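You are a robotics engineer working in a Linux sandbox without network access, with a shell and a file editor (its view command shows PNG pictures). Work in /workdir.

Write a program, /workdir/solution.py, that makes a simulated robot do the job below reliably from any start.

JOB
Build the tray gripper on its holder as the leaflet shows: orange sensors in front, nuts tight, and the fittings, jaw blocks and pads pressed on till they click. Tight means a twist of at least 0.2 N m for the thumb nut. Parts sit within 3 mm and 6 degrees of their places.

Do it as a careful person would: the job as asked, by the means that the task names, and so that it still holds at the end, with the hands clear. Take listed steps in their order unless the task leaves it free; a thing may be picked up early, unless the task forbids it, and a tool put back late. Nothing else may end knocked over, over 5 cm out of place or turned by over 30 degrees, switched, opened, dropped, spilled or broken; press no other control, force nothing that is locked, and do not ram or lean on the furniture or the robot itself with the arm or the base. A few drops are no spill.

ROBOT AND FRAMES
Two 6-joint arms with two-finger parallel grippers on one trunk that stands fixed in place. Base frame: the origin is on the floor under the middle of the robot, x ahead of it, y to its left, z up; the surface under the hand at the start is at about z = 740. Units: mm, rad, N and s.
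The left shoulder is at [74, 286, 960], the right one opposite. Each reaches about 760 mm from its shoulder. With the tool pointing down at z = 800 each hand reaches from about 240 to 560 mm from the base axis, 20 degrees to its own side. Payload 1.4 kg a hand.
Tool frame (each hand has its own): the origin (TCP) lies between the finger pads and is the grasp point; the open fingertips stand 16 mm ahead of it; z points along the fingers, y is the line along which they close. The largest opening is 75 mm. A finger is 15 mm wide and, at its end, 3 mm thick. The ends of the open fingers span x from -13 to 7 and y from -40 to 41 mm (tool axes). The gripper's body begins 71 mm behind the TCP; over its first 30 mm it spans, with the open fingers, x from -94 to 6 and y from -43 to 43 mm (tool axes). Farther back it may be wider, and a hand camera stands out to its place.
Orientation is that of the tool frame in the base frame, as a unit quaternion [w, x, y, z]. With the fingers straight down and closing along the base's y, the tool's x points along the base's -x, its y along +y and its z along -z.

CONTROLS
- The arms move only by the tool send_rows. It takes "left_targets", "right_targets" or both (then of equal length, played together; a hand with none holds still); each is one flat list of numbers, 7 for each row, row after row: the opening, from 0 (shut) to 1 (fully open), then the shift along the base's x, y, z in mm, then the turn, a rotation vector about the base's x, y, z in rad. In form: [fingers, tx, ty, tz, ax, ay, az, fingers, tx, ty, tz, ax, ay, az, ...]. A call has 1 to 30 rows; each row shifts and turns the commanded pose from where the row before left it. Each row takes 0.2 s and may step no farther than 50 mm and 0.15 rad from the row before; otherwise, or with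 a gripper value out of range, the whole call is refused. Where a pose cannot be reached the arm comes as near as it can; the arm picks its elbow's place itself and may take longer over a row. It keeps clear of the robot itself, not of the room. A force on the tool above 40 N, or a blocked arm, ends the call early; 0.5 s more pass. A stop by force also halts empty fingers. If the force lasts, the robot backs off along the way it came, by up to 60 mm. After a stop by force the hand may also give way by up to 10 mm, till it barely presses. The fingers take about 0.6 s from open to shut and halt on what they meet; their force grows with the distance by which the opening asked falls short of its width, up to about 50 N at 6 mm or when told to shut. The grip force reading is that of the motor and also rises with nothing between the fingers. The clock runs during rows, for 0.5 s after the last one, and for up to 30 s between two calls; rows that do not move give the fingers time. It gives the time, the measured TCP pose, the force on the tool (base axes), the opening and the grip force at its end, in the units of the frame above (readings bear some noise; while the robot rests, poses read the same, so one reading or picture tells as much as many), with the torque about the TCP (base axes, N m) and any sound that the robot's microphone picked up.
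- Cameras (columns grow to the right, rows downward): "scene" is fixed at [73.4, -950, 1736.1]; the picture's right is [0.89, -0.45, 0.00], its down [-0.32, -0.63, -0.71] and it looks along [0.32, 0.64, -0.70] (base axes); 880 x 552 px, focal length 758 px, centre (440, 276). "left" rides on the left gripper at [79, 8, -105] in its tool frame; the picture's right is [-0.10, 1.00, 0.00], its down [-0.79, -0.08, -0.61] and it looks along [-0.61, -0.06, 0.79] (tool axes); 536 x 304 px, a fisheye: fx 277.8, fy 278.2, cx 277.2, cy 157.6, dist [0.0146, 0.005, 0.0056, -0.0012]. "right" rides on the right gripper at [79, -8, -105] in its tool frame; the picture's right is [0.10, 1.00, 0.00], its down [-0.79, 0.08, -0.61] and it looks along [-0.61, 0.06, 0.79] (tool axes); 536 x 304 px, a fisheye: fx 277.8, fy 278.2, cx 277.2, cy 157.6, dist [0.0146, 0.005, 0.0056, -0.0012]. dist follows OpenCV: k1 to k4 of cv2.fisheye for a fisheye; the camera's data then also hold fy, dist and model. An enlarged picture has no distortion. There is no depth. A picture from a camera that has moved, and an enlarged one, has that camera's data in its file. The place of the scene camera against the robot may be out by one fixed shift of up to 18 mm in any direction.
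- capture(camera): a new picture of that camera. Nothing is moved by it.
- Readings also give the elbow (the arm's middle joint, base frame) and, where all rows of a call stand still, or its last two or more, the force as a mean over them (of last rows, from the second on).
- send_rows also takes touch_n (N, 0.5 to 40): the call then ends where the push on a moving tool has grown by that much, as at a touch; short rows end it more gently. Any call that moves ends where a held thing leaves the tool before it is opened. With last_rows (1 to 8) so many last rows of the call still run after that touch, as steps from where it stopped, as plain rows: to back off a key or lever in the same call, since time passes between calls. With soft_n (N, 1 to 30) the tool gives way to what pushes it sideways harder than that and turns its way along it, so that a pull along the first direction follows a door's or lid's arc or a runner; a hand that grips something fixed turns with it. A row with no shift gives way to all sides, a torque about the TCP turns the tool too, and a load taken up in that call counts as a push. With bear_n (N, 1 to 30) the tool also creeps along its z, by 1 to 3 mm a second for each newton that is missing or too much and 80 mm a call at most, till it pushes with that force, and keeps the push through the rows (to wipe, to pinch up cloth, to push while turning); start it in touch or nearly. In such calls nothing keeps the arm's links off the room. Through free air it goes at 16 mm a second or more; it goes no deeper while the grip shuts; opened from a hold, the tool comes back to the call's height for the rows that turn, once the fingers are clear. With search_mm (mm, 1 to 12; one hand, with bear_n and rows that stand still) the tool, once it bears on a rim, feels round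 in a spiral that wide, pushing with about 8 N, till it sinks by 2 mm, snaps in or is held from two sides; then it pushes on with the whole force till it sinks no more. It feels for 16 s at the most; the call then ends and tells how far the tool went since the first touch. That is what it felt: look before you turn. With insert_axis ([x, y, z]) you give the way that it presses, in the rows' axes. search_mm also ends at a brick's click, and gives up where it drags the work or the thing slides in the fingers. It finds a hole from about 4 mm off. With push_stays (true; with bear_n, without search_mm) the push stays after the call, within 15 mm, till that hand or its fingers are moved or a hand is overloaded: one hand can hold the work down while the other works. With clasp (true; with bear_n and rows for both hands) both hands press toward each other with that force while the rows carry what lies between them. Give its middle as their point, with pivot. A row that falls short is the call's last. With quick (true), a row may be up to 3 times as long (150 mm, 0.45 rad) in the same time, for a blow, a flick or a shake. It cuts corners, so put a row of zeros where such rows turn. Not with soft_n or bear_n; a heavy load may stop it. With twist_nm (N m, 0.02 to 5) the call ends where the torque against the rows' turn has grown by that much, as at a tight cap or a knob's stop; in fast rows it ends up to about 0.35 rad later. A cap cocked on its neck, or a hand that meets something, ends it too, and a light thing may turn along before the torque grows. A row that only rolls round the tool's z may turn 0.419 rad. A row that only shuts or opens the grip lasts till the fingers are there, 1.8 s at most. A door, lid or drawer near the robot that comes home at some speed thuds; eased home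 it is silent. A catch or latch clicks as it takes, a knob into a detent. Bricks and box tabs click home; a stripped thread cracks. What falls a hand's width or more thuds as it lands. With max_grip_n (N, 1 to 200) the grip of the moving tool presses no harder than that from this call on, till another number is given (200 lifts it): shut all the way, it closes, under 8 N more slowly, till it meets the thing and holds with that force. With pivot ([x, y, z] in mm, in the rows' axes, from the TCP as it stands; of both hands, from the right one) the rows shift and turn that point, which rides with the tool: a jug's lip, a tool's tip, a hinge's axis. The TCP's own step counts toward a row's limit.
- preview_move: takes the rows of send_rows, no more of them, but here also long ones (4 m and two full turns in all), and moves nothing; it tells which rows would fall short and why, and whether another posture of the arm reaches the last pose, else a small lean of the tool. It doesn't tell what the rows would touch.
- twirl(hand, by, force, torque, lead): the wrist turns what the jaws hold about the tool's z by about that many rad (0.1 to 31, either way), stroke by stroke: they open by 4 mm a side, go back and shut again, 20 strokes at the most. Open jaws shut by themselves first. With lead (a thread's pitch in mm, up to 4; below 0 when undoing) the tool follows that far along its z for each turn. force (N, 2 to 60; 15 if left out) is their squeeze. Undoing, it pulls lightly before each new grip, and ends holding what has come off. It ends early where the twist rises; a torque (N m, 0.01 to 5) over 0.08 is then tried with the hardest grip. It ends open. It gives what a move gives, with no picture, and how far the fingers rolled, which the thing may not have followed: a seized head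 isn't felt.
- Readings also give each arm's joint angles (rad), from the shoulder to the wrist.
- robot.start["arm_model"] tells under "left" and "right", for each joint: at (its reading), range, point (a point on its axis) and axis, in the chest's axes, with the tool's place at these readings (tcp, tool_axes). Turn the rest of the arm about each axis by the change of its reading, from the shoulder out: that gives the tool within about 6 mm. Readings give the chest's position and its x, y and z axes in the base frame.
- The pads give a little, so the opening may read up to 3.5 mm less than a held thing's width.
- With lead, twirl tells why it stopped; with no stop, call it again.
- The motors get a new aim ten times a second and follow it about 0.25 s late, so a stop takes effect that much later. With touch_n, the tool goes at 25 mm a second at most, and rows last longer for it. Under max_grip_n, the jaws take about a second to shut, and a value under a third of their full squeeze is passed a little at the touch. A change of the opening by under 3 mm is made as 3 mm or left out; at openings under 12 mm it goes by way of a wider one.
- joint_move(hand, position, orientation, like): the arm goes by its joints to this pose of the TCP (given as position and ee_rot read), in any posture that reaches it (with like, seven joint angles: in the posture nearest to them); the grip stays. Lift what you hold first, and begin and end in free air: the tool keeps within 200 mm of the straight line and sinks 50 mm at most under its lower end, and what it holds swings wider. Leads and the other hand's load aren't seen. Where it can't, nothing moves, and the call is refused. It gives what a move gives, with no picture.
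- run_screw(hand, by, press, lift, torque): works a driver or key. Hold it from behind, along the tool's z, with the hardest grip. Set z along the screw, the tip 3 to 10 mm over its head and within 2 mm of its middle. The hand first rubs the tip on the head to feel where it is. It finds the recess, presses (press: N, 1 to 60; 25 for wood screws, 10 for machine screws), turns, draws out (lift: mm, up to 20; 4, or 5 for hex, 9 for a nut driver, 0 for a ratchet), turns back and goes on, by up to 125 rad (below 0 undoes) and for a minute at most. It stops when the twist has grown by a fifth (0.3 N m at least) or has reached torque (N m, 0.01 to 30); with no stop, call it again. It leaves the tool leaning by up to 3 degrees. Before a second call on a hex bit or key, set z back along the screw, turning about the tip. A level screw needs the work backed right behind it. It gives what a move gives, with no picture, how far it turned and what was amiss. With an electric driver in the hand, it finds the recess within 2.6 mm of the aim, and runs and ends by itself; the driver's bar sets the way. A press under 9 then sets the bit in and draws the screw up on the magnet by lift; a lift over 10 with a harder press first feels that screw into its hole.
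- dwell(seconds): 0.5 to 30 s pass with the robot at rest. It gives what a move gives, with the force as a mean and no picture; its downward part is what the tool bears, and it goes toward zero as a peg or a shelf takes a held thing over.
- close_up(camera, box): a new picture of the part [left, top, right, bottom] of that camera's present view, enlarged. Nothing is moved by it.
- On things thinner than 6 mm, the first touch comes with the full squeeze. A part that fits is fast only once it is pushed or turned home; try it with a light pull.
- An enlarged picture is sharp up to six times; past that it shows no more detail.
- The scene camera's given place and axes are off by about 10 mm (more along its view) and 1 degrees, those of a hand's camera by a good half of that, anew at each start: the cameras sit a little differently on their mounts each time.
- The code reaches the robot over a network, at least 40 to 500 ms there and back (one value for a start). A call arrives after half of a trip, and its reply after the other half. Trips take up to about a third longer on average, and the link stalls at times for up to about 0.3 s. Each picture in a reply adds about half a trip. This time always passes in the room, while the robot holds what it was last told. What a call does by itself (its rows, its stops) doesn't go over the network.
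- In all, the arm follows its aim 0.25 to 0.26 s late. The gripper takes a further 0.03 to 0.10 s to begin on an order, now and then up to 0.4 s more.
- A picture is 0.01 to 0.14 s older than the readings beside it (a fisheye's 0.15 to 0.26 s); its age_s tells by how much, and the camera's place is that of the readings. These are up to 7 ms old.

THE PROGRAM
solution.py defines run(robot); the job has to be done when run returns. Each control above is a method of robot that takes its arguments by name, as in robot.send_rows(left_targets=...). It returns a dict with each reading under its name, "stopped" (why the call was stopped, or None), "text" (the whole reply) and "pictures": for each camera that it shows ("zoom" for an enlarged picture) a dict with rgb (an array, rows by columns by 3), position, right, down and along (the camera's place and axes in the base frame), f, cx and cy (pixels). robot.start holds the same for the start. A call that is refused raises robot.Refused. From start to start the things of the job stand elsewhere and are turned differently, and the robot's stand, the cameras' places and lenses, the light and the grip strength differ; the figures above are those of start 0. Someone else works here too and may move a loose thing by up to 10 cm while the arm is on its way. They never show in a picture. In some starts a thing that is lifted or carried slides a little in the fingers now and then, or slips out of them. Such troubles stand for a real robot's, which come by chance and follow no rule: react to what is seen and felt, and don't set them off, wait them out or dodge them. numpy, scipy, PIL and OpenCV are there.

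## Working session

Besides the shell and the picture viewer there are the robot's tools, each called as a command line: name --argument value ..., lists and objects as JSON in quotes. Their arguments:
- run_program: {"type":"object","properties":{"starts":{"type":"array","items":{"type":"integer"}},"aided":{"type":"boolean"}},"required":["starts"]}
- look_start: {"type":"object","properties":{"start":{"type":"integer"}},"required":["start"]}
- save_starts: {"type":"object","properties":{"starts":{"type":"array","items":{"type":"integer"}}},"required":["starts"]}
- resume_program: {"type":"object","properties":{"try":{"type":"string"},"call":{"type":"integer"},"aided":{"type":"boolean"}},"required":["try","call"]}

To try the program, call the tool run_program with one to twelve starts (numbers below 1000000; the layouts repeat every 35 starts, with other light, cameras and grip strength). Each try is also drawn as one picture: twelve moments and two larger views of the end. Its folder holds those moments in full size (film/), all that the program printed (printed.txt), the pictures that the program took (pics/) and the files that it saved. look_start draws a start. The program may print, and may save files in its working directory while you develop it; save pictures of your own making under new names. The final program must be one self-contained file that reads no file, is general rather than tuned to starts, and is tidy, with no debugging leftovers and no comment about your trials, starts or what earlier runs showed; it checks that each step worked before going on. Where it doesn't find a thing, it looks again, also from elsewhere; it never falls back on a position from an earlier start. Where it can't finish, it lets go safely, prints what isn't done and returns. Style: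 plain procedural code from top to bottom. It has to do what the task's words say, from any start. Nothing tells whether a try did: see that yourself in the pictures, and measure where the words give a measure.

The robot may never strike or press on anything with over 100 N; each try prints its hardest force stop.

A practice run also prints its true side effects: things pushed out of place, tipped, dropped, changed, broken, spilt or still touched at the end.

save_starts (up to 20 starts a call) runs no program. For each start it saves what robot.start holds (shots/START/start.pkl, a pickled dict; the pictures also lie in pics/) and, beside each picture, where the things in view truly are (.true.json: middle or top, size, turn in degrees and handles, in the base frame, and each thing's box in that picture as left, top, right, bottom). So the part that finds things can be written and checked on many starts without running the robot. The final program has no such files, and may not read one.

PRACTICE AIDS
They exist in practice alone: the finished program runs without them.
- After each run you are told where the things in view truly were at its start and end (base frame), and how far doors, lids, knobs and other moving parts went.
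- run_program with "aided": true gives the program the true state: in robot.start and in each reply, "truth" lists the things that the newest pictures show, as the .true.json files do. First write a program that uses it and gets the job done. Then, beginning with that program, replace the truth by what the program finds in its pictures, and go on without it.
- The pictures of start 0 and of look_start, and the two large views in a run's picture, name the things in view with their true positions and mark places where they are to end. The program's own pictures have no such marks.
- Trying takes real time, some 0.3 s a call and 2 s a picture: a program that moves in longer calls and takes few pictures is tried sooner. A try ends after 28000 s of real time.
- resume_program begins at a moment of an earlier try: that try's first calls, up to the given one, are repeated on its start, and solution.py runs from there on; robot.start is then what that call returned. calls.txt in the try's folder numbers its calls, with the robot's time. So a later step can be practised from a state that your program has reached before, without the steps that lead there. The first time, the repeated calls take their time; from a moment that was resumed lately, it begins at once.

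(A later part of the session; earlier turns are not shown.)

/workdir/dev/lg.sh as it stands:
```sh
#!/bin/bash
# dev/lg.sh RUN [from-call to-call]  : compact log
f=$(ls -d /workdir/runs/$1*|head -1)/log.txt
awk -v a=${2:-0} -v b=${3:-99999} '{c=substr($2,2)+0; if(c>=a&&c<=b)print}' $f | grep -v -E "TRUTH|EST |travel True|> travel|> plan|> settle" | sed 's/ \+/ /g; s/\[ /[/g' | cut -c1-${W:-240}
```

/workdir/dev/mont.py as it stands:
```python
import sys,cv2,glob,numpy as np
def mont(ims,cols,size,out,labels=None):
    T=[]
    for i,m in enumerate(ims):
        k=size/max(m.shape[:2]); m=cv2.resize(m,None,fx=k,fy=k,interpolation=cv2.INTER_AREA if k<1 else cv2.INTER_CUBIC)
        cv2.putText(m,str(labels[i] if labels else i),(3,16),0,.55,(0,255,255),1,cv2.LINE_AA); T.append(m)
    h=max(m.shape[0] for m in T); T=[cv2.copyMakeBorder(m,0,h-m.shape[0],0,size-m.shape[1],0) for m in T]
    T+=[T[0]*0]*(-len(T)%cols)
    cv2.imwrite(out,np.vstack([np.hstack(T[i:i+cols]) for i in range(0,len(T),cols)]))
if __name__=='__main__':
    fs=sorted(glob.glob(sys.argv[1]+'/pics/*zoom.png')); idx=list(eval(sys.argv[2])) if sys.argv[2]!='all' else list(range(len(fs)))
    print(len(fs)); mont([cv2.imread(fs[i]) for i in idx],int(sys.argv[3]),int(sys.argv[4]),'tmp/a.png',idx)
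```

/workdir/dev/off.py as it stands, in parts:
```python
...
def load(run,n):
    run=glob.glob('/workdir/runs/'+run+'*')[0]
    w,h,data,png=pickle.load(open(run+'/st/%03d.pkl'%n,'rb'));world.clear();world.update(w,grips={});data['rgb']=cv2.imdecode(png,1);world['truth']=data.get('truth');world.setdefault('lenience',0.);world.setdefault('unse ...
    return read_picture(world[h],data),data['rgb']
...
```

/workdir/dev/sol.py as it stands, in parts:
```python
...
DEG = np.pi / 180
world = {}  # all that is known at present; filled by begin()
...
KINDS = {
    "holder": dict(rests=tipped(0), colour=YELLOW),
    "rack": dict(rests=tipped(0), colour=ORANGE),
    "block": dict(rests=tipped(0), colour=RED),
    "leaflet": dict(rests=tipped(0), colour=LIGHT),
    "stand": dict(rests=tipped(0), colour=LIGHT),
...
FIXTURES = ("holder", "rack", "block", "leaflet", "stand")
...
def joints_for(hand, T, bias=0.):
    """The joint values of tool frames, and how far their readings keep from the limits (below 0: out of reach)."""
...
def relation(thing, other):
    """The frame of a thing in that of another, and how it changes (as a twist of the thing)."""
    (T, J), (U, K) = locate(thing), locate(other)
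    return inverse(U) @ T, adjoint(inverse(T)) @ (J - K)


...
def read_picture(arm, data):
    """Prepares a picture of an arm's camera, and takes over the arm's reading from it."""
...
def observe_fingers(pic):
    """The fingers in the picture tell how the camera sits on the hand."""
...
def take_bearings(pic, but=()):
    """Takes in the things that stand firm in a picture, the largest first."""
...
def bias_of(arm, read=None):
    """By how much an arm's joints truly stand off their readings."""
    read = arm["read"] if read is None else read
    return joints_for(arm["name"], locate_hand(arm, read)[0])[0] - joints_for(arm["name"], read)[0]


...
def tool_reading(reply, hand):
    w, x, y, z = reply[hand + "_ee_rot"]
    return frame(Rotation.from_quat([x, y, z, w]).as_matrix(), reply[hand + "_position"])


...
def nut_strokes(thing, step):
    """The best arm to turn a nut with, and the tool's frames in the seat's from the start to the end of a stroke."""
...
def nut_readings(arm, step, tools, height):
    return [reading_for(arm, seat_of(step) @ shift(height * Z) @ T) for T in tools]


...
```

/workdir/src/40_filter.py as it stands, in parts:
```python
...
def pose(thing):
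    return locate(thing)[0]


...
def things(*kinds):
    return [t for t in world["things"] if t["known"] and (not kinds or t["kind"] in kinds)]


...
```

View /workdir/tmp/a.png

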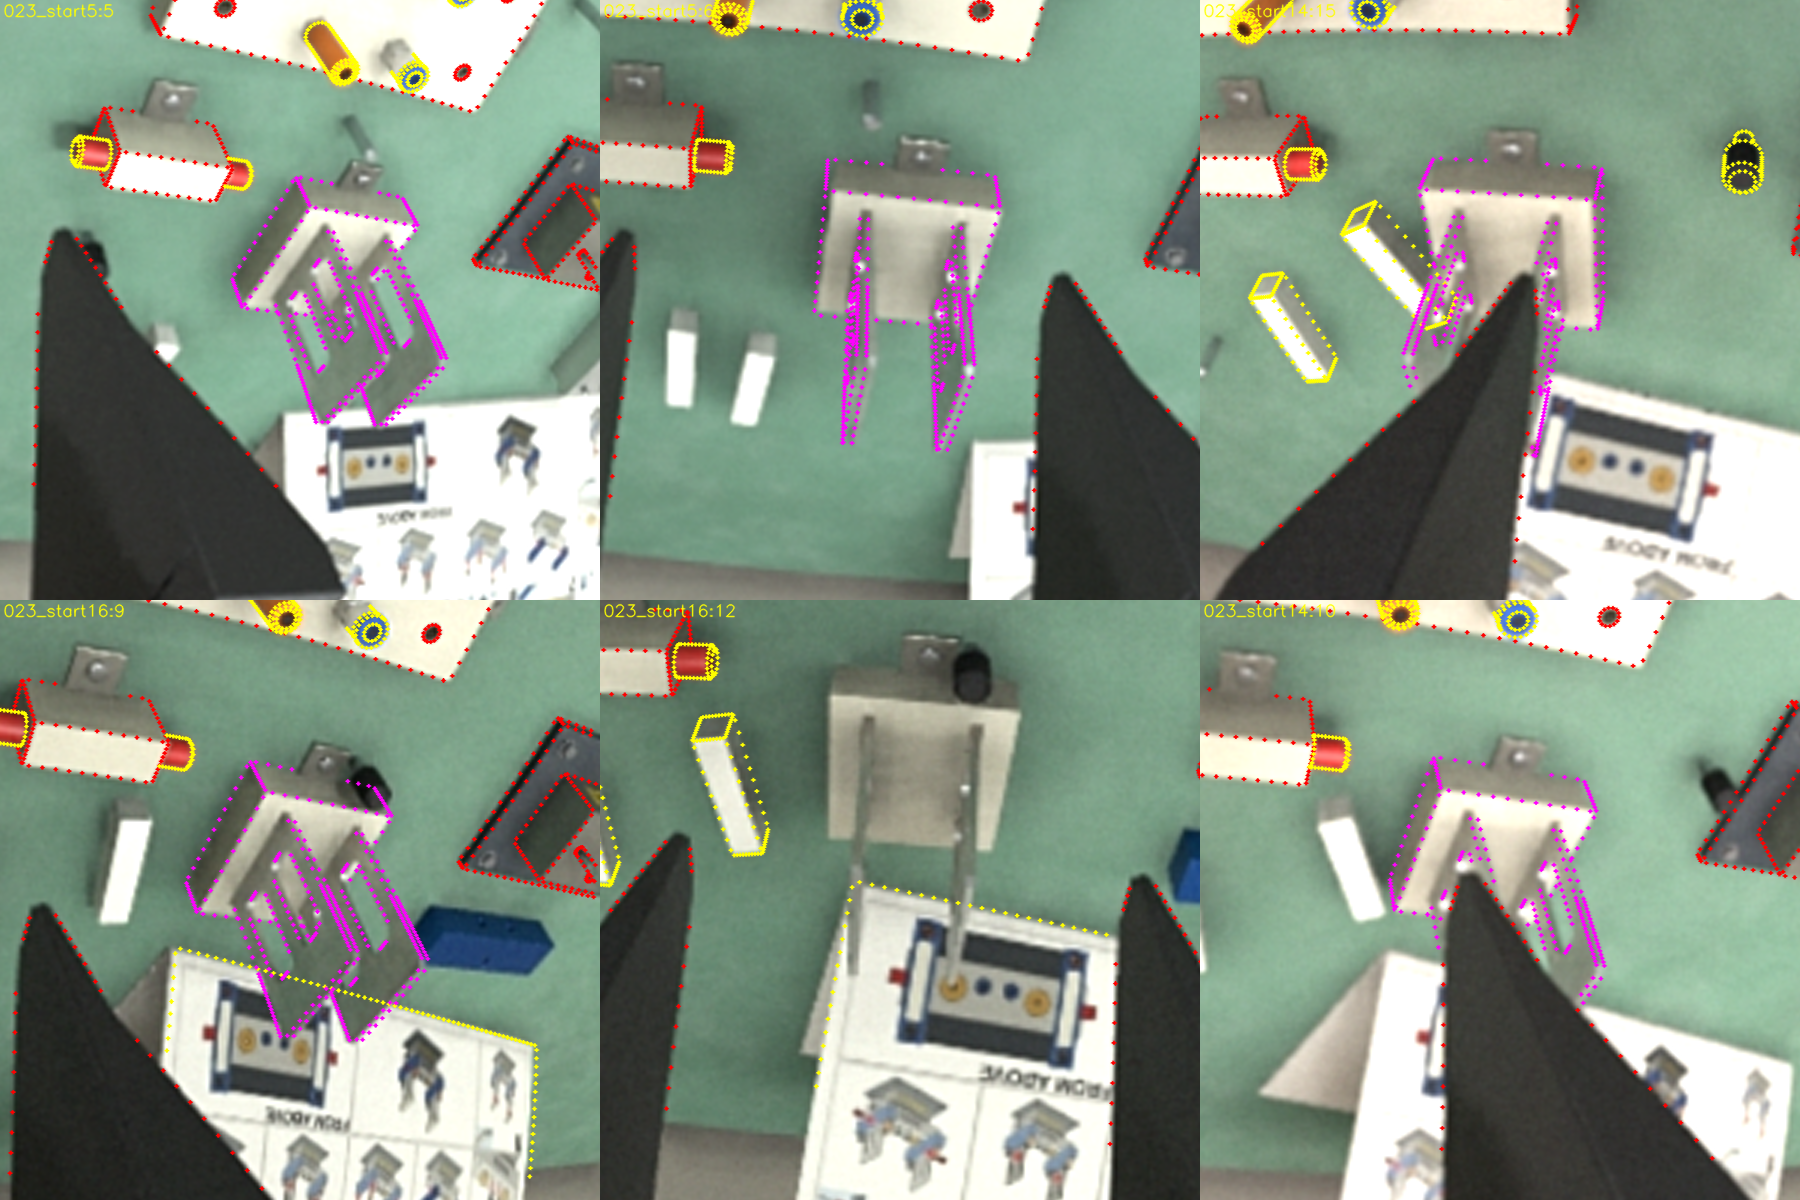

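```bash
cd /workdir; W=200 dev/lg.sh 023_start19 252 287 | grep -v "fit " | cut -c1-215
```

```text
 589.5 c252 send_ l n13 o0 [-5.1 2.3 -6.9] -> t372.8 [531.8, 114.1, 845.7] F [-0.9, 1.2, 7.0] T [0.04, -0.13, 0.01] gap 23.1 55.7 {'stops so far': '1, the hardest at 40 N'}
 589.5 c252 TEXT stops so far: 1, the hardest at 40 N
 591.7 c253 send_ l n3 o0 [4.2 -2.8 4. ] -> t374.0 [531.9, 113.2, 846.4] F [-0.7, 0.0, 2.4] T [0.04, -0.01, 0.0] gap 23.1 56.0 {'stops so far': '1, the hardest at 40 N'}
 591.7 c253 TEXT stops so far: 1, the hardest at 40 N
 591.7 c253 < lean_in 5.94 [1.5 0.1 5.9] yaw-45.2 tilt0.5
 591.7 c253 > push_in left nut 6
 594.0 c254 send_ l n6 o0 [-0. 0. -17.1] {'touch_n': 6} -> t375.1 [532.0, 113.5, 847.1] F [-1.2, 0.3, -0.1] T [-0.02, -0.02, -0.01] gap 23.1 56.1 row 3: TOUCH {'stops so far': '1, the hardest at 40 N'
 594.0 c254 TEXT stops so far: 1, the hardest at 40 N
 594.0 c254 < push_in 6.93 [1.4 -0.3 6.9] yaw-45.2 tilt0.6
 594.0 c254 < slide_in True 
 595.2 c255 send_ l n1 o35 [0. 0. 0.] -> t376.1 [532.8, 113.2, 846.9] F [-0.8, 0.1, -0.4] T [0.02, 0.02, 0.0] gap 35.0 0.1 {'stops so far': '1, the hardest at 40 N'}
 595.2 c255 TEXT stops so far: 1, the hardest at 40 N
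 596.6 c256 send_ l n5 o35 [-8.4 8.7 40.1] -> t377.7 [524.2, 121.3, 885.0] F [0.8, -0.4, -0.4] T [0.02, -0.01, 0.01] gap 35.0 0.0 {'stops so far': '1, the hardest at 40 N'}
 596.6 c256 TEXT stops so far: 1, the hardest at 40 N
 596.6 c256 > find_on_seat left nut nut [0. 0. 0.] yaw-45.0 tilt0.0
 596.6 c256 > look_at_seat left nut nut 3 0.5
 598.1 c257 PIC 91 l zoom f964
 598.3 c257 < look_at_seat True [0.2 0.1 6.5] yaw-52.3 tilt0.4
 598.3 c257 < find_on_seat True [0.2 0.1 6.5] yaw-52.3 tilt0.4
 598.3 c257 < install True 
 598.3 c257 > make_fast nut nut
 598.3 c257 > tighten nut nut
 601.8 c258 send_ l n16 o39 [-3.6 -24.6 -0.8] -> t381.9 [521.4, 97.4, 885.7] F [0.7, -0.5, 0.1] T [-0.04, -0.01, -0.01] gap 38.9 0.0 {'stops so far': '1, the hardest at 40 N'}
 601.8 c258 TEXT stops so far: 1, the hardest at 40 N
 601.8 c258 > look_at_seat left nut nut
 604.0 c259 PIC 92 l zoom f962
 604.1 c259 < look_at_seat True [0.2 0.1 6.9] yaw-52.6 tilt0.4
 605.7 c260 send_ l n5 o39 [11.3 12.3 -38.7] -> t383.8 [531.9, 110.0, 846.5] F [-0.2, 0.1, -0.1] T [0.03, -0.03, 0.0] gap 38.9 0.1 {'stops so far': '1, the hardest at 40 N'}
 605.7 c260 TEXT stops so far: 1, the hardest at 40 N
 606.6 c261 send_ l n2 o39 [1.2 1.7 0.3] -> t384.8 [532.3, 112.4, 846.0] F [-0.7, 0.3, -1.0] T [-0.01, 0.01, 0.0] gap 38.9 0.0 {'stops so far': '1, the hardest at 40 N'}
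 606.6 c261 TEXT stops so far: 1, the hardest at 40 N
 612.3 c262 send_ l n16 o0 [0.8 -0.8 0.6] {'quick': True} -> t389.0 [532.8, 112.0, 848.1] F [2.4, -0.4, 0.1] T [-0.03, 0.02, 0.01] gap 39.3 0.0 {'stops so far': '1, the hardest at 40 N'}
 612.3 c262 TEXT stops so far: 1, the hardest at 40 N
 617.8 c263 send_ l n16 o0 [-0.1 -1.7 -1.9] {'quick': True} -> t393.2 [532.5, 110.5, 847.0] F [0.6, -0.7, 0.7] T [-0.01, 0.04, 0.02] gap 38.6 0.1 {'stops so far': '1, the hardest at 40 N'}
 617.8 c263 TEXT stops so far: 1, the hardest at 40 N
 623.7 c264 send_ l n16 o0 [0.2 -0.2 -1.2] {'quick': True} -> t397.4 [533.0, 110.7, 847.2] F [-0.3, 0.7, 1.0] T [0.02, 0.0, 0.0] gap 38.6 0.1 {'stops so far': '1, the hardest at 40 N'}
 623.7 c264 TEXT stops so far: 1, the hardest at 40 N
 631.4 c265 send_ l n16 o0 [-0.4 -0.4 -1.8] {'quick': True} -> t401.6 [533.7, 109.2, 843.9] F [3.2, -1.6, -0.6] T [-0.02, 0.02, -0.04] gap 38.9 0.0 {'stops so far': '1, the hardest at 40 N'}
 631.4 c265 TEXT stops so far: 1, the hardest at 40 N
 637.8 c266 send_ l n16 o0 [-1.1 1.1 1.2] {'quick': True} -> t405.8 [531.4, 109.9, 844.4] F [2.7, -0.4, 0.1] T [0.01, 0.04, -0.02] gap 39.3 0.1 {'stops so far': '1, the hardest at 40 N'}
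 637.8 c266 TEXT stops so far: 1, the hardest at 40 N
 637.8 c266 > look_at_seat left nut nut
 640.5 c267 PIC 93 l zoom f1012
 640.6 c267 < look_at_seat True [0.2 0.1 5.1] yaw-57.2 tilt0.3
 642.5 c268 send_ l n2 o39 [-5.6 3.5 -6.2] -> t407.1 [526.3, 113.4, 838.3] F [-0.3, 0.8, -0.3] T [0.02, 0.01, 0.01] gap 39.3 0.0 {'stops so far': '1, the hardest at 40 N'}
 642.5 c268 TEXT stops so far: 1, the hardest at 40 N
 650.2 c269 send_ l n16 o0 [-0.2 0.5 -0.3] {'quick': True} -> t411.3 [525.1, 114.0, 837.3] F [2.2, -1.6, 0.1] T [0.03, 0.0, 0.0] gap 39.3 0.0 {'stops so far': '1, the hardest at 40 N'}
 650.2 c269 TEXT stops so far: 1, the hardest at 40 N
 659.1 c270 send_ l n16 o0 [1.2 -0.3 0.6] {'quick': True} -> t415.5 [529.1, 113.5, 840.1] F [0.4, -0.4, 0.0] T [-0.01, -0.01, 0.0] gap 39.3 0.0 {'stops so far': '1, the hardest at 40 N'}
 659.1 c270 TEXT stops so far: 1, the hardest at 40 N
 667.2 c271 send_ l n16 o0 [-2.4 0. -2.2] {'quick': True} -> t419.7 [524.0, 114.0, 838.6] F [-0.2, -0.5, 0.1] T [0.0, 0.0, -0.01] gap 39.3 0.2 {'stops so far': '1, the hardest at 40 N'}
 667.2 c271 TEXT stops so far: 1, the hardest at 40 N
 677.6 c272 send_ l n16 o0 [2.9 -0.6 -0.9] {'quick': True} -> t424.3 [507.4, 109.3, 837.4] F [-3.4, -3.1, 9.7] T [-0.16, -0.07, -0.13] gap 38.9 0.1 {'stops so far': '1, the hardest at 40 N'}
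 677.6 c272 TEXT stops so far: 1, the hardest at 40 N
 683.8 c273 send_ l n16 o0 [19.5 4.1 0. ] {'quick': True} -> t428.5 [531.6, 130.2, 851.8] F [-2.9, 0.7, 1.8] T [-0.05, 0.0, -0.01] gap 38.9 0.1 row 15: the force on the tool passed its limit at 44 N (
 683.8 c273 TEXT stops so far: 2, the hardest at 44 N
 683.8 c273 > look_at_seat left nut nut
 686.8 c274 PIC 94 l zoom f959
 686.8 c274 < look_at_seat True [0.1 0.4 4.2] yaw-68.8 tilt0.3
 690.1 c275 send_ l n10 o39 [3.9 -23.1 -6.4] -> t431.4 [538.5, 106.9, 844.6] F [1.1, -1.1, 0.4] T [0.06, 0.04, -0.02] gap 38.9 0.3 {'stops so far': '2, the hardest at 44 N'}
 690.1 c275 TEXT stops so far: 2, the hardest at 44 N
 691.2 c276 send_ l n2 o39 [-6.1 2.8 -1. ] -> t432.4 [533.9, 107.9, 844.6] F [-0.9, 0.5, 0.6] T [0.02, -0.03, -0.02] gap 38.9 0.0 {'stops so far': '2, the hardest at 44 N'}
 691.2 c276 TEXT stops so far: 2, the hardest at 44 N
 697.5 c277 send_ l n16 o0 [-1.6 1.9 -1.5] {'quick': True} -> t436.4 [532.3, 108.5, 843.9] F [-1.4, 1.1, -0.1] T [0.01, 0.0, 0.04] gap 39.3 0.0 {'stops so far': '2, the hardest at 44 N'}
 697.5 c277 TEXT stops so far: 2, the hardest at 44 N
 703.5 c278 send_ l n16 o0 [0. 1.3 -1. ] {'quick': True} -> t440.4 [531.2, 109.3, 843.0] F [0.0, -1.0, 1.4] T [-0.02, 0.03, -0.01] gap 39.3 0.0 {'stops so far': '2, the hardest at 44 N'}
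 703.5 c278 TEXT stops so far: 2, the hardest at 44 N
 710.4 c279 send_ l n16 o0 [1.1 0.5 -0.5] {'quick': True} -> t444.6 [532.7, 110.2, 842.5] F [0.9, -0.7, 0.2] T [0.01, 0.03, 0.0] gap 39.3 0.0 {'stops so far': '2, the hardest at 44 N'}
 710.4 c279 TEXT stops so far: 2, the hardest at 44 N
 717.7 c280 send_ l n16 o0 [-0.4 -0.3 -0.4] {'quick': True} -> t448.8 [531.8, 110.2, 841.2] F [-0.2, 0.4, 1.1] T [-0.03, 0.01, 0.04] gap 39.3 0.0 {'stops so far': '2, the hardest at 44 N'}
 717.7 c280 TEXT stops so far: 2, the hardest at 44 N
 724.9 c281 send_ l n16 o0 [0.5 -0.3 0.6] {'quick': True} -> t452.8 [533.1, 109.5, 842.9] F [-0.2, -0.2, 0.8] T [-0.02, 0.03, -0.03] gap 39.3 0.1 {'stops so far': '2, the hardest at 44 N'}
 724.9 c281 TEXT stops so far: 2, the hardest at 44 N
 724.9 c281 > look_at_seat left nut nut
 727.5 c282 PIC 95 l zoom f1008
 727.6 c282 < look_at_seat True [0.1 0.3 2.8] yaw-64.7 tilt0.3
 729.4 c283 send_ l n2 o39 [-5.9 2.6 -6. ] -> t454.2 [528.4, 111.2, 837.3] F [-0.5, 1.2, 2.1] T [-0.06, -0.03, 0.0] gap 39.3 0.1 {'stops so far': '2, the hardest at 44 N'}
 729.4 c283 TEXT stops so far: 2, the hardest at 44 N
 731.9 c284 send_ l n2 o39 [-1.1 0.9 -0.2] -> t455.3 [528.2, 111.7, 837.3] F [1.9, -1.9, 3.1] T [-0.06, -0.05, -0.04] gap 39.3 0.1 {'stops so far': '2, the hardest at 44 N'}
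 731.9 c284 TEXT stops so far: 2, the hardest at 44 N
 741.4 c285 send_ l n16 o0 [-0.8 0.6 -0. ] {'quick': True} -> t459.5 [524.6, 113.6, 836.0] F [1.4, -1.4, -0.4] T [0.0, 0.06, 0.01] gap 39.3 0.1 {'stops so far': '2, the hardest at 44 N'}
 741.4 c285 TEXT stops so far: 2, the hardest at 44 N
 749.4 c286 send_ l n16 o0 [2.8 -1.3 0.7] {'quick': True} -> t463.0 [537.7, 110.2, 845.6] F [-3.6, 0.5, -0.8] T [0.02, -0.05, 0.01] gap 39.3 0.0 row 13: the force on the tool passed its limit at 40 N 
 749.4 c286 TEXT stops so far: 3, the hardest at 44 N
 749.7 c286 Traceback (most recent call last):
 749.7 c286 missing []
```

```bash
cd /workdir/dev; cat > /tmp/v.py <<'EOF'
from off import *
for n in (92,93,94,95):
    pic,rgb=load('023_start19',n);arm=world['left'];step=world['steps'][4];nut=[t for t in things('nut') if t['on'] is not None][0]
    print(n,'q',joints_for('left',arm['read'])[0],'bias',bias_of(arm),'est-read',(pose(arm)[:3,3]-arm['read'][:3,3]),'x',world['x'][arm['at']][-6:])
    observe_fingers(pic);take_bearings(pic,[nut]);print('     after',bias_of(arm),(pose(arm)[:3,3]-arm['read'][:3,3]))
    if n==92:
        a,tools=nut_strokes(nut,step);print(a['name'],len(tools));print(joints_for('left',np.array(nut_readings(arm,step,tools,6)))[0][::3])
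EOF
PYTHONPATH=$PYTHONPATH:. python3 /tmp/v.py; cat ../src/40_filter.py; sed -n 262,275p ../runs/023_start19/calls.txt | cut -c1-300
```

```text
92 q [-0.49  1.04  0.39  1.39  0.46 -1.26] bias [-0.05 -0.   -0.01 -0.07 -0.02  0.05] est-read [  4.68 -32.68   3.94] x [ 0.  0.  0.  0.  0. -0.]
     after [-0.05  0.   -0.01 -0.07 -0.02  0.05] [  3.64 -32.37   2.82]
left 19
[[-0.45  1.05  0.53  1.23  0.46 -1.24]
 [-0.44  0.9   0.84  0.92  0.36 -0.81]
 [-0.41  0.82  0.99  0.74  0.2  -0.41]
 [-0.38  0.8   1.03  0.68  0.01 -0.03]
 [-0.34  0.82  0.98  0.75 -0.18  0.36]
 [-0.32  0.91  0.81  0.94 -0.33  0.76]
 [-0.3   1.08  0.48  1.27 -0.43  1.2 ]]
93 q [-0.46  1.05  0.54  1.23  0.46 -1.24] bias [-0.05  0.   -0.01 -0.07 -0.02  0.05] est-read [  5.24 -32.75   3.19] x [-0.  0.  0.  0.  0. -0.]
     after [-0.05 -0.   -0.02 -0.09 -0.01  0.05] [ 11.2  -35.75   8.17]
94 q [-0.39  0.79  1.01  0.75  0.24 -0.45] bias [-0.05 -0.   -0.01 -0.07 -0.02  0.04] est-read [  9.95 -33.06   9.52] x [-0. -0. -0. -0. -0.  0.]
     after [-0.05 -0.   -0.01 -0.06 -0.01  0.04] [  6.24 -28.52   6.3 ]
95 q [-0.45  1.05  0.54  1.22  0.46 -1.24] bias [-0.05 -0.   -0.01 -0.07 -0.02  0.04] est-read [  5.57 -32.34   3.86] x [ 0. -0.  0.  0.  0. -0.]
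     after [-0.05 -0.   -0.02 -0.09 -0.01  0.05] [ 10.41 -35.49   7.71]
# ---------------------------------------------------------------------------------- the estimate
# world["x"] and world["P"] are the mean and covariance of all errors. An arm has, per joint, an
# offset, a give under weight, a play by direction and a wobble that changes as it moves. A thing
# (a camera too) has a small twist on its frame, which is given in the frame of what it is on.
# world["unseen"] tells how easily a missing thing could have been overlooked at each point of
# TABLE_GRID, and world["green"] how much more often than not the table's top was seen there.

TABLE_GRID = np.stack(np.meshgrid(np.arange(190, 811, 20.), np.arange(-640, 641, 20.), [TABLE + 9]), axis=-1).reshape(-1, 3)
WOBBLE = np.array([.05, .05, .06, .15, .15, .15]) * DEG
ARM_MEAN = np.r_[np.zeros(6), 0, .03, .02, .6, .3, .3, -.08, -.02, -.02, -.03, -.05, -.03, np.zeros(6)] * DEG
ARM_SIGMA = np.r_[np.r_[.8, .6, .6, 2, 2, 2, 0, .05, .06, .4, .5, .5, .05, .04, .04, .1, .1, .1] * DEG, WOBBLE]


def new_errors(mean, covariance):
    """Adds entries to the estimate and gives their slice."""
    n = len(world["x"])
    world["x"] = np.r_[world["x"], mean]
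    world["P"] = np.pad(world["P"], (0, len(mean)))
    world["P"][n:, n:] = covariance
    return slice(n, len(world["x"]))


def new_thing(kind):
    return {"kind": kind, "at": new_errors(np.zeros(6), np.eye(6)), "on": None, "base": np.eye(4),
            "known": False, "done": False, "last": None, "misses": 0}


def locate_hand(arm, read):
    """The true tool frame for a reading, and how it changes with the estimate."""
    _, points, axes = skeleton(arm["name"], joints_for(arm["name"], read)[0])
    load = KINDS[arm["holds"]["kind"]]["mass"] if arm["holds"] else 0
    factors = np.array([np.ones(6), gravity_torques(read, points, axes, load), arm["lag"], np.ones(6)])
    errors = (world["x"][arm["at"]].reshape(4, 6) * factors).sum(0)
    T, J = np.eye(4), np.zeros((6, len(world["x"])))
    J[:, arm["at"]] = np.tile(np.c_[np.cross(points, axes), axes].T, 4) * factors.ravel()
    for point, axis, error in zip(points, axes, errors):
        R = turn(axis * error)
        T = T @ frame(R, point - R @ point)
    return T @ read, J


def locate(thing):
    """The frame of an arm's tool or of a thing in the base frame, and how it changes with the estimate."""
    if thing is None:
        return np.eye(4), np.zeros((6, len(world["x"])))
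    if thing["kind"] == "hand":
        return locate_hand(thing, thing["read"])
    T, J = locate(thing["on"])
    T = T @ thing["base"] @ twist(world["x"][thing["at"]])
    J[:, thing["at"]] += adjoint(T)
    return T, J


def pose(thing):
    return locate(thing)[0]


def middle(thing):
    return apply(pose(thing), SHAPES[thing["kind"]]["middle"])


def relation(thing, other):
    """The frame of a thing in that of another, and how it changes (as a twist of the thing)."""
    (T, J), (U, K) = locate(thing), locate(other)
    return inverse(U) @ T, adjoint(inverse(T)) @ (J - K)


def reading_for(arm, T):
    """What the arm reads when its tool truly is at T."""
    read = T
    for _ in range(4):
        read = read @ inverse(locate_hand(arm, read)[0]) @ T
    return read


def put(thing, on, base, covariance):
    """Gives a thing a new place and forgets the old one."""
    at = thing["at"]
    thing.update(on=on, base=base, known=True)
    world["x"][at], world["P"][at], world["P"][:, at] = 0, 0, 0
    world["P"][at, at] = covariance


def attach(thing, on, spin=np.eye(4)):
    """Lets a thing ride on something else, from where it is; spin moves its frame within its own symmetry."""
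    base, H = relation(thing, on)
    A = np.eye(len(world["x"]))
    A[thing["at"]] = adjoint(inverse(spin)) @ H
    world["P"] = A @ world["P"] @ A.T
    world["x"][thing["at"]] = 0
    thing.update(on=on, base=base @ spin)


def forget(thing):
    """Gives up a thing's place. It is most likely to be found near there."""
    thing.update(last=middle(thing), known=False, on=None, misses=0)
    world["unseen"] = np.ones(len(TABLE_GRID))


def loosen(thing, covariance):
    world["P"][thing["at"], thing["at"]] += covariance


def play(thing, along, around, point=None):
    """A covariance for a thing that shifts and turns about its middle, with the axes of the base frame."""
    A = adjoint(frame(pose(thing)[:3, :3].T, SHAPES[thing["kind"]]["middle"] if point is None else point))
    return without_spin(thing["kind"], A @ spread(np.zeros(3), along, around) @ A.T)


def without_spin(kind, covariance):
    keep = np.r_[np.ones(5), 1e-2 if KINDS[kind].get("sides") == ROUND else 1]
    return covariance * np.outer(keep, keep)


def wobble_of(arm):
    return slice(arm["at"].stop - 6, arm["at"].stop)


def shake(arm, amount, extra=0.):
    """After a move of that many rad, part of the wobble is new."""
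    at, kept = wobble_of(arm), np.exp(-amount / .6)
    world["x"][at] *= kept
    world["P"][at] *= kept
    world["P"][:, at] *= kept
    world["P"][at, at] += np.diag(WOBBLE ** 2) * (1 - kept ** 2 + extra)


def correct(measure, weight, pull=0.):
    """Takes in a measurement: measure() gives values h and their change; they cost h.weight.h / 2 - pull.h."""
    x, P = world["x"].copy(), world["P"]
    for _ in range(3):
        h, H = measure()
        gain = P @ H.T @ np.linalg.inv(np.eye(len(h)) + weight @ H @ P @ H.T)
        world["x"] = x + gain @ (pull - weight @ (h - H @ (world["x"] - x)))
    P = P - gain @ weight @ (H @ P)
    world["P"] = (P + P.T) / 2


def correct_relation(thing, other, T, weight, pull=0.):
    """Takes in that a thing is at T in the frame of another, in the directions that have weight."""
    def measure():
        U, H = relation(thing, other)
        return untwist(inverse(T) @ U), H
    correct(measure, weight, pull)


def within_table(points):
    """How far points are inside the table's edges, seen from above."""
    lines = ConvexHull(TABLE_GRID[world["green"] > 0, :2]).equations
    return -(points[..., :2] @ lines[:, :2].T + lines[:, 2]).max(-1)


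def other_arm(arm):
    return world[HANDS[arm["name"] == "left"]]


def things(*kinds):
    return [t for t in world["things"] if t["known"] and (not kinds or t["kind"] in kinds)]


def loose_things():
    return [t for t in things() if t["on"] is None and t["kind"] not in FIXTURES]


def bodies(but=()):
    """The shapes and frames of all that stands about."""
    return [(SHAPES[t["kind"]], pose(t)) for t in things() if not any(t is b for b in but)] + [(SHELF, np.eye(4))]


262 389.0 s send_rows
263 393.2 s send_rows
264 397.4 s send_rows
265 401.6 s send_rows
266 405.8 s send_rows
267 405.9 s close_up
268 407.1 s send_rows
269 411.3 s send_rows
270 415.5 s send_rows
271 419.7 s send_rows
272 424.3 s send_rows
273 428.5 s send_rows
274 428.6 s close_up
275 431.4 s send_rows
```

```bash
cd /workdir/dev; grep -h "TRUTH\|EST" ../runs/023_start19/log.txt | cut -c1-140 | head -12; cat > t7.py <<'EOF'
# history of the arm error estimates: python3 t7.py RUN step
from off import *
run=glob.glob('/workdir/runs/'+sys.argv[1]+'*')[0];last=None
for f in sorted(glob.glob(run+'/st/*.pkl')):
    w=pickle.load(open(f,'rb'))[0];world.clear();world.update(w)
    v=np.r_[world['x'][world['left']['at']][:6],world['x'][world['right']['at']][:6]]/DEG
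    H=things('holder');h=pose(H[0])[:2,3] if H else np.zeros(2)
    if last is None or np.abs(v-last).max()>float(sys.argv[2]): print(f[-7:-4],v.round(1),h.round(0));last=v
print('end',v.round(1),h.round(0))
EOF
python3 t7.py 023_start19 .5
```

```text
 749.7 c286  EST holder [544.2 123.3 740.1] yaw-3.1 tilt0.0
 749.7 c286  EST rack [ 423.9 -151.5  740. ] yaw-3.2 tilt0.0
 749.7 c286  EST block [ 530.2 -227.8  740. ] yaw-2.9 tilt0.0
 749.7 c286  EST leaflet [771.5 -19.5 740. ] yaw-5.1 tilt0.0
 749.7 c286  EST stand [592.4 -95.7 739.9] yaw-3.1 tilt0.0
 749.7 c286  TRUTH dowel [560.  135.5 768.7] yaw-3.1 tilt0.6 err [15.1 -1.4 -0.1] true (545.0, 137.0, 784.0) 155.0 0
 749.7 c286  TRUTH dowel [558.6 109.5 768.7] yaw-3.1 tilt0.2 err [ 13.6 -27.5  -0. ] true (545.0, 137.0, 784.0) 155.0 0
 749.7 c286  TRUTH adapter [544.2 123.4 780.4] yaw-3.0 tilt0.2 err [ 14.2 -26.6   0.4] true (530.0, 150.0, 785.0) -89.0 0
 749.7 c286  TRUTH head [544.  123.6 790.6] yaw-3.1 tilt0.2 err [ 14.1 -25.4   0.6] true (530.0, 149.0, 810.0) -89.0 0
 749.7 c286  TRUTH nut [542.1  81.7 824.9] yaw-67.7 tilt0.3 err [ 93.2 -93.3  85.4] true (449.0, 175.0, 747.0) -79.0 0
 749.7 c286  TRUTH nut [464.5 152.6 740.4] yaw172.7 tilt0.1 err [ 15.5 -22.4   0.9] true (449.0, 175.0, 747.0) -79.0 0
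 749.7 c286  TRUTH fitting [ 401.3 -126.2  746. ] yaw-3.2 tilt0.1 err [  0.3 -20.2  -0.1] true (401.0, -106.0, 763.0) -90.0 0
001 [0. 0. 0. 0. 0. 0. 0. 0. 0. 0. 0. 0.] [0. 0.]
002 [ 0.  -0.7 -0.6 -3.2 -0.5 -0.2  0.   0.   0.   0.   0.   0. ] [544. 155.]
003 [-0.7 -0.7 -0.6 -2.9 -0.6  2.1  0.1  0.1  0.   1.6 -0.2  1.3] [541. 141.]
004 [-1.4 -1.  -0.5 -2.1 -1.   2.2 -1.2 -0.  -0.2  3.5 -0.9  0.4] [532. 136.]
009 [-1.6 -1.  -0.3 -2.5 -1.   1.9 -1.6 -0.1  0.   3.1 -0.8 -0.1] [533. 135.]
018 [-1.8 -1.1 -0.5 -2.9 -0.8  2.1 -2.2  0.  -0.   3.2 -0.8 -0.3] [537. 131.]
023 [-1.9 -0.8 -0.6 -3.5 -1.1  2.6 -2.6  0.1 -0.1  3.2 -0.8 -0.5] [539. 127.]
031 [-2.6 -0.6 -0.7 -3.9 -1.   1.9 -2.9  0.2 -0.1  3.3 -0.9 -0.6] [541. 124.]
044 [-2.8 -0.2 -0.9 -4.  -1.1  2.4 -3.   0.7 -0.3  3.1 -0.9 -0.4] [544. 122.]
057 [-2.6  0.  -0.9 -4.1 -1.2  2.6 -3.   0.7 -0.8  3.4 -1.  -0.5] [545. 123.]
074 [-2.6 -0.5 -0.7 -4.3 -1.2  2.7 -3.   0.6 -0.8  3.4 -1.  -0.5] [544. 124.]
end [-2.7 -0.6 -0.8 -4.3 -1.1  2.6 -3.   0.6 -0.7  3.4 -1.  -0.5] [544. 123.]
```

```bash
cd /workdir/dev; for r in 023_start11 023_start1/ 023_start14 023_start16 023_start5 022_start19 022_start14 022_start12 022_start10 020_start3 020_start9; do echo $r $(python3 t7.py ${r%/}$( [ $r = 023_start1/ ] && echo "/" ) 50 2>&1| tail -1) $(grep -h "EST holder" ../runs/$r/log.txt | cut -c20-); done
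```

```text
023_start11 end [-0.4 -0.3 -0.5 -0.2 2. 1.1 0.2 -0.3 -0.2 -1.1 -0.1 1.7] [485. 53.] lder [485.1 53. 740.1] yaw0.2 tilt0.0
023_start1/ NameError: name 'v' is not defined lder [479.2 103.1 740.1] yaw0.7 tilt0.2
023_start14 end [-1.3 0.1 -0.9 -0.2 0.3 0.3 -0.9 -0. -0.2 2.7 -1.2 0.6] [526. -60.] lder [526.4 -60. 740. ] yaw-1.2 tilt0.1
023_start16 end [ 2.8 -0. 0. 2.4 -3.3 0.7 1.1 -0.5 -0.5 -0.8 0.8 -3.4] [477. 59.] lder [477.1 59. 740. ] yaw1.6 tilt0.1
023_start5 end [-0.9 -0.3 -1. -1. -0.7 1.5 -0.6 -0.2 -0.5 1.1 -0.9 -2.7] [536. 90.] der [536.1 89.9 740. ] yaw-1.3 tilt0.0
022_start19 end [-2.8 -0.4 -0.8 -4.7 -1.2 2.7 -3.1 0.4 -0.6 3.2 -1. -0.6] [545. 122.] lder [544.7 122. 740.1] yaw-3.3 tilt0.1
022_start14 end [-1.3 -0.1 -0.4 -0.3 0.5 0.2 -0.9 -0.1 -0.1 2.5 -1.2 0.8] [526. -60.] older [525.8 -59.7 740. ] yaw-1.2 tilt0.1
022_start12 end [-0. -0.1 -0.3 1.3 1.7 1.3 0.6 -0.6 0.2 -0.4 -0.3 -0.3] [428. 4.] older [428.4 4.4 740.3] yaw0.5 tilt0.1
022_start10 end [ 0.1 0.4 -0.8 2.8 -0.1 1.8 -0.3 -0.6 0.6 1.5 0.2 -0.6] [422. 0.] older [422. 0.1 740.1] yaw-0.1 tilt0.2
020_start3 IndexError: list index out of range
020_start9 end [-0.4 0. -0.3 1.7 2.9 -1.5 0.3 -0.3 -0.2 0.2 0.5 -3. ] [428. 3.] lder [427.9 2.7 740.4] yaw0.6 tilt0.0grep: ../runs/020_start3/log.txt: No such file or directory
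```

```bash
cd /workdir/dev; cat > /tmp/v.py <<'EOF'
from off import *
for s in range(20):
    d=pickle.load(open(f'/workdir/shots/{s}/start.pkl','rb'));m=d['arm_model']
    if s==0: print([k for k in d]); print(m['left'])
    def pts(h):
        J=m[h]['joints'] if 'joints' in m[h] else None
        return np.array(J[0]['point']) if J else None
    print(s,d['chest position'],np.array(d['chest axes'])[0],pts('left'),pts('right'),np.array(d['left_joint angles']),joints_for('left',tool_reading(d,'left'))[0])
EOF
PYTHONPATH=$PYTHONPATH:. python3 /tmp/v.py
```

```text
['stopped', 'text', 'clock', 'left_position', 'left_ee_rot', 'left_force', 'left_torque', 'left_finger_gap', 'left_gripper_force', 'left_joint angles', 'left_elbow', 'right_position', 'right_ee_rot', 'right_force', 'right_torque', 'right_finger_gap', 'right_gripper_force', 'right_joint angles', 'right_elbow', 'chest position', 'chest axes', 'pictures', 'arm_model']
{'at': [0.78871, 0.34558, 0.0, 1.34739, 1.4481, 1.57324, 0.78662], 'range': [[-2.58309, 3.01942], [-1.53589, 2.05949], [0.0, 0.0], [0.03491, 3.05433], [-1.53589, 1.53589], [0.03491, 3.10669], [-2.05949, 2.05949]], 'point': [[60.0, 300.0, -40.9], [74.1, 285.8, 0.0], [74.1, 285.8, 0.0], [137.1, 222.4, 248.4], [313.6, 44.6, 278.1], [341.5, 16.6, 204.1], [313.7, 44.7, 168.8]], 'axis': [[0.0, 0.0, -1.0], [0.7095, 0.7047, 0.0], [0.0, 0.0, 0.0], [0.7095, 0.7047, 0.0], [0.7095, 0.7047, 0.0], [0.7047, -0.7095, 0.0006], [-0.0021, -0.0013, 1.0]], 'slides': [False, False, False, False, False, False, False], 'tcp': [270.0, 44.9, 37.7], 'tool_axes': [[-1.0, 0.0021, -0.0021], [0.0021, 1.0, 0.0014], [0.0021, 0.0013, -1.0]]}
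0 [0.0, 0.0, 959.9] [1. 0. 0.] None None [0.79 0.35 0.   1.35 1.45 1.57 0.79] [-0.79  0.34  1.11  1.45  0.   -0.79]
1 [0.0, 0.1, 959.9] [1. 0. 0.] None None [0.21 0.14 0.   1.6  1.4  1.57 0.21] [-0.21  0.14  1.36  1.4  -0.   -0.21]
2 [0.2, 0.2, 960.0] [1. 0. 0.] None None [0.56 0.3  0.   1.41 1.43 1.57 0.55] [-0.56  0.3   1.17  1.43  0.   -0.55]
3 [0.1, -0.0, 959.9] [1. 0. 0.] None None [0.51 0.22 0.   1.51 1.41 1.57 0.51] [-0.51  0.21  1.28  1.41  0.   -0.51]
4 [-0.1, -0.0, 960.0] [1. 0. 0.] None None [0.72 0.2  0.   1.54 1.41 1.57 0.72] [-0.72  0.19  1.3   1.41  0.   -0.72]
5 [-0.2, -0.1, 960.0] [1. 0. 0.] None None [0.46 0.13 0.   1.61 1.4  1.57 0.46] [-0.46  0.13  1.38  1.4   0.   -0.45]
6 [0.1, -0.0, 960.3] [1. 0. 0.] None None [0.68 0.12 0.   1.53 1.49 1.57 0.68] [-0.68  0.11  1.3   1.49 -0.   -0.68]
7 [-0.1, -0.1, 960.1] [1. 0. 0.] None None [0.73 0.23 0.   1.5  1.41 1.57 0.73] [-0.73  0.22  1.27  1.41  0.   -0.73]
8 [0.2, 0.0, 959.9] [1. 0. 0.] None None [0.79 0.34 0.   1.35 1.45 1.57 0.79] [-0.79  0.34  1.11  1.45  0.   -0.78]
9 [0.1, 0.1, 959.9] [1. 0. 0.] None None [0.76 0.29 0.   1.42 1.43 1.57 0.76] [-0.76  0.29  1.19  1.43  0.   -0.76]
10 [0.1, 0.1, 960.1] [1. 0. 0.] None None [0.56 0.3  0.   1.41 1.43 1.57 0.55] [-0.55  0.3   1.17  1.43 -0.   -0.55]
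11 [-0.1, -0.1, 960.0] [1. 0. 0.] None None [0.68 0.12 0.   1.51 1.5  1.57 0.68] [-0.68  0.12  1.28  1.5  -0.   -0.68]
12 [-0.1, -0.1, 960.1] [1. 0. 0.] None None [0.73 0.23 0.   1.5  1.41 1.57 0.73] [-0.74  0.23  1.26  1.41 -0.   -0.73]
13 [-0.2, -0.1, 959.9] [1. 0. 0.] None None [0.78 0.32 0.   1.39 1.43 1.57 0.77] [-0.77  0.31  1.15  1.43 -0.   -0.77]
14 [0.1, 0.0, 959.9] [1. 0. 0.] None None [0.78 0.32 0.   1.38 1.44 1.57 0.78] [-0.78  0.32  1.15  1.44  0.   -0.77]
15 [0.2, -0.0, 960.2] [1. 0. 0.] None None [0.77 0.3  0.   1.41 1.43 1.57 0.77] [-0.77  0.3   1.17  1.43  0.   -0.77]
16 [0.0, -0.0, 959.9] [1. 0. 0.] None None [0.43 0.08 0.   1.67 1.39 1.56 0.43] [-0.43  0.08  1.43  1.39 -0.01 -0.43]
17 [0.0, 0.0, 959.9] [1. 0. 0.] None None [0.72 0.2  0.   1.53 1.41 1.57 0.72] [-0.72  0.2   1.29  1.41 -0.   -0.72]
18 [0.3, 0.0, 960.0] [1. 0. 0.] None None [0.18 0.09 0.   1.66 1.39 1.57 0.18] [-0.18  0.09  1.42  1.39 -0.   -0.18]
19 [-0.2, -0.0, 959.9] [1. 0. 0.] None None [0.51 0.22 0.   1.51 1.42 1.57 0.5 ] [-0.51  0.21  1.28  1.42  0.   -0.5 ]
```

```bash
cd /workdir/dev; cat > cal.py <<'EOF'
# gathers fixture fits per picture for an offline look at the arm errors -> /workdir/cal/RUN.pkl
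from off import *
import multiprocessing as mp
os.makedirs('/workdir/cal',exist_ok=True)
def one(run):
    out=[];fs=sorted(glob.glob(f'/workdir/runs/{run}/st/*.pkl'))
    for f in fs[2:]:
        n=int(f[-7:-4]);w,h,data,png=pickle.load(open(f,'rb'));world.clear();world.update(w,grips={});data['rgb']=cv2.imdecode(png,1);arm=world[h];pic=read_picture(arm,data);fits=[]
        a0=sol.accept
        def acc(p,t,fit): fits.append((t['kind'],fit['C'],fit['weight'],fit['pull'],fit['edges'],fit['count']));a0(p,t,fit)
        sol.accept=acc;observe_fingers(pic);take_bearings(pic,[t for t in things() if t['kind'] not in FIXTURES+('head',) or t['kind']=='head' and not t['done']]);sol.accept=a0
        out.append(dict(n=n,hand=h,read=arm['read'],lag=arm['lag'],load=KINDS[arm['holds']['kind']]['mass'] if arm['holds'] else 0,fits=fits,base=arm['camera']['base'],cam=relation(arm['camera'],arm)[0],fish='dist' in pic,
                        rel={t['kind']:relation(t,things('holder')[0])[0] for t in things(*FIXTURES,'head')} if things('holder') else {}))
    pickle.dump(out,open(f'/workdir/cal/{run}.pkl','wb'));print(run,len(out),flush=True)
with mp.Pool(2) as p: p.map(one,sys.argv[1:],1)
EOF
time OMP_NUM_THREADS=1 python3 cal.py 023_start19 023_start16 023_start11 023_start1 023_start14 022_start19
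```

```text
023_start19 93
023_start16 185
023_start11 212
023_start1 216
023_start14 249
022_start19 161
real	0m45.105s
user	1m26.232s
sys	0m1.329s
```

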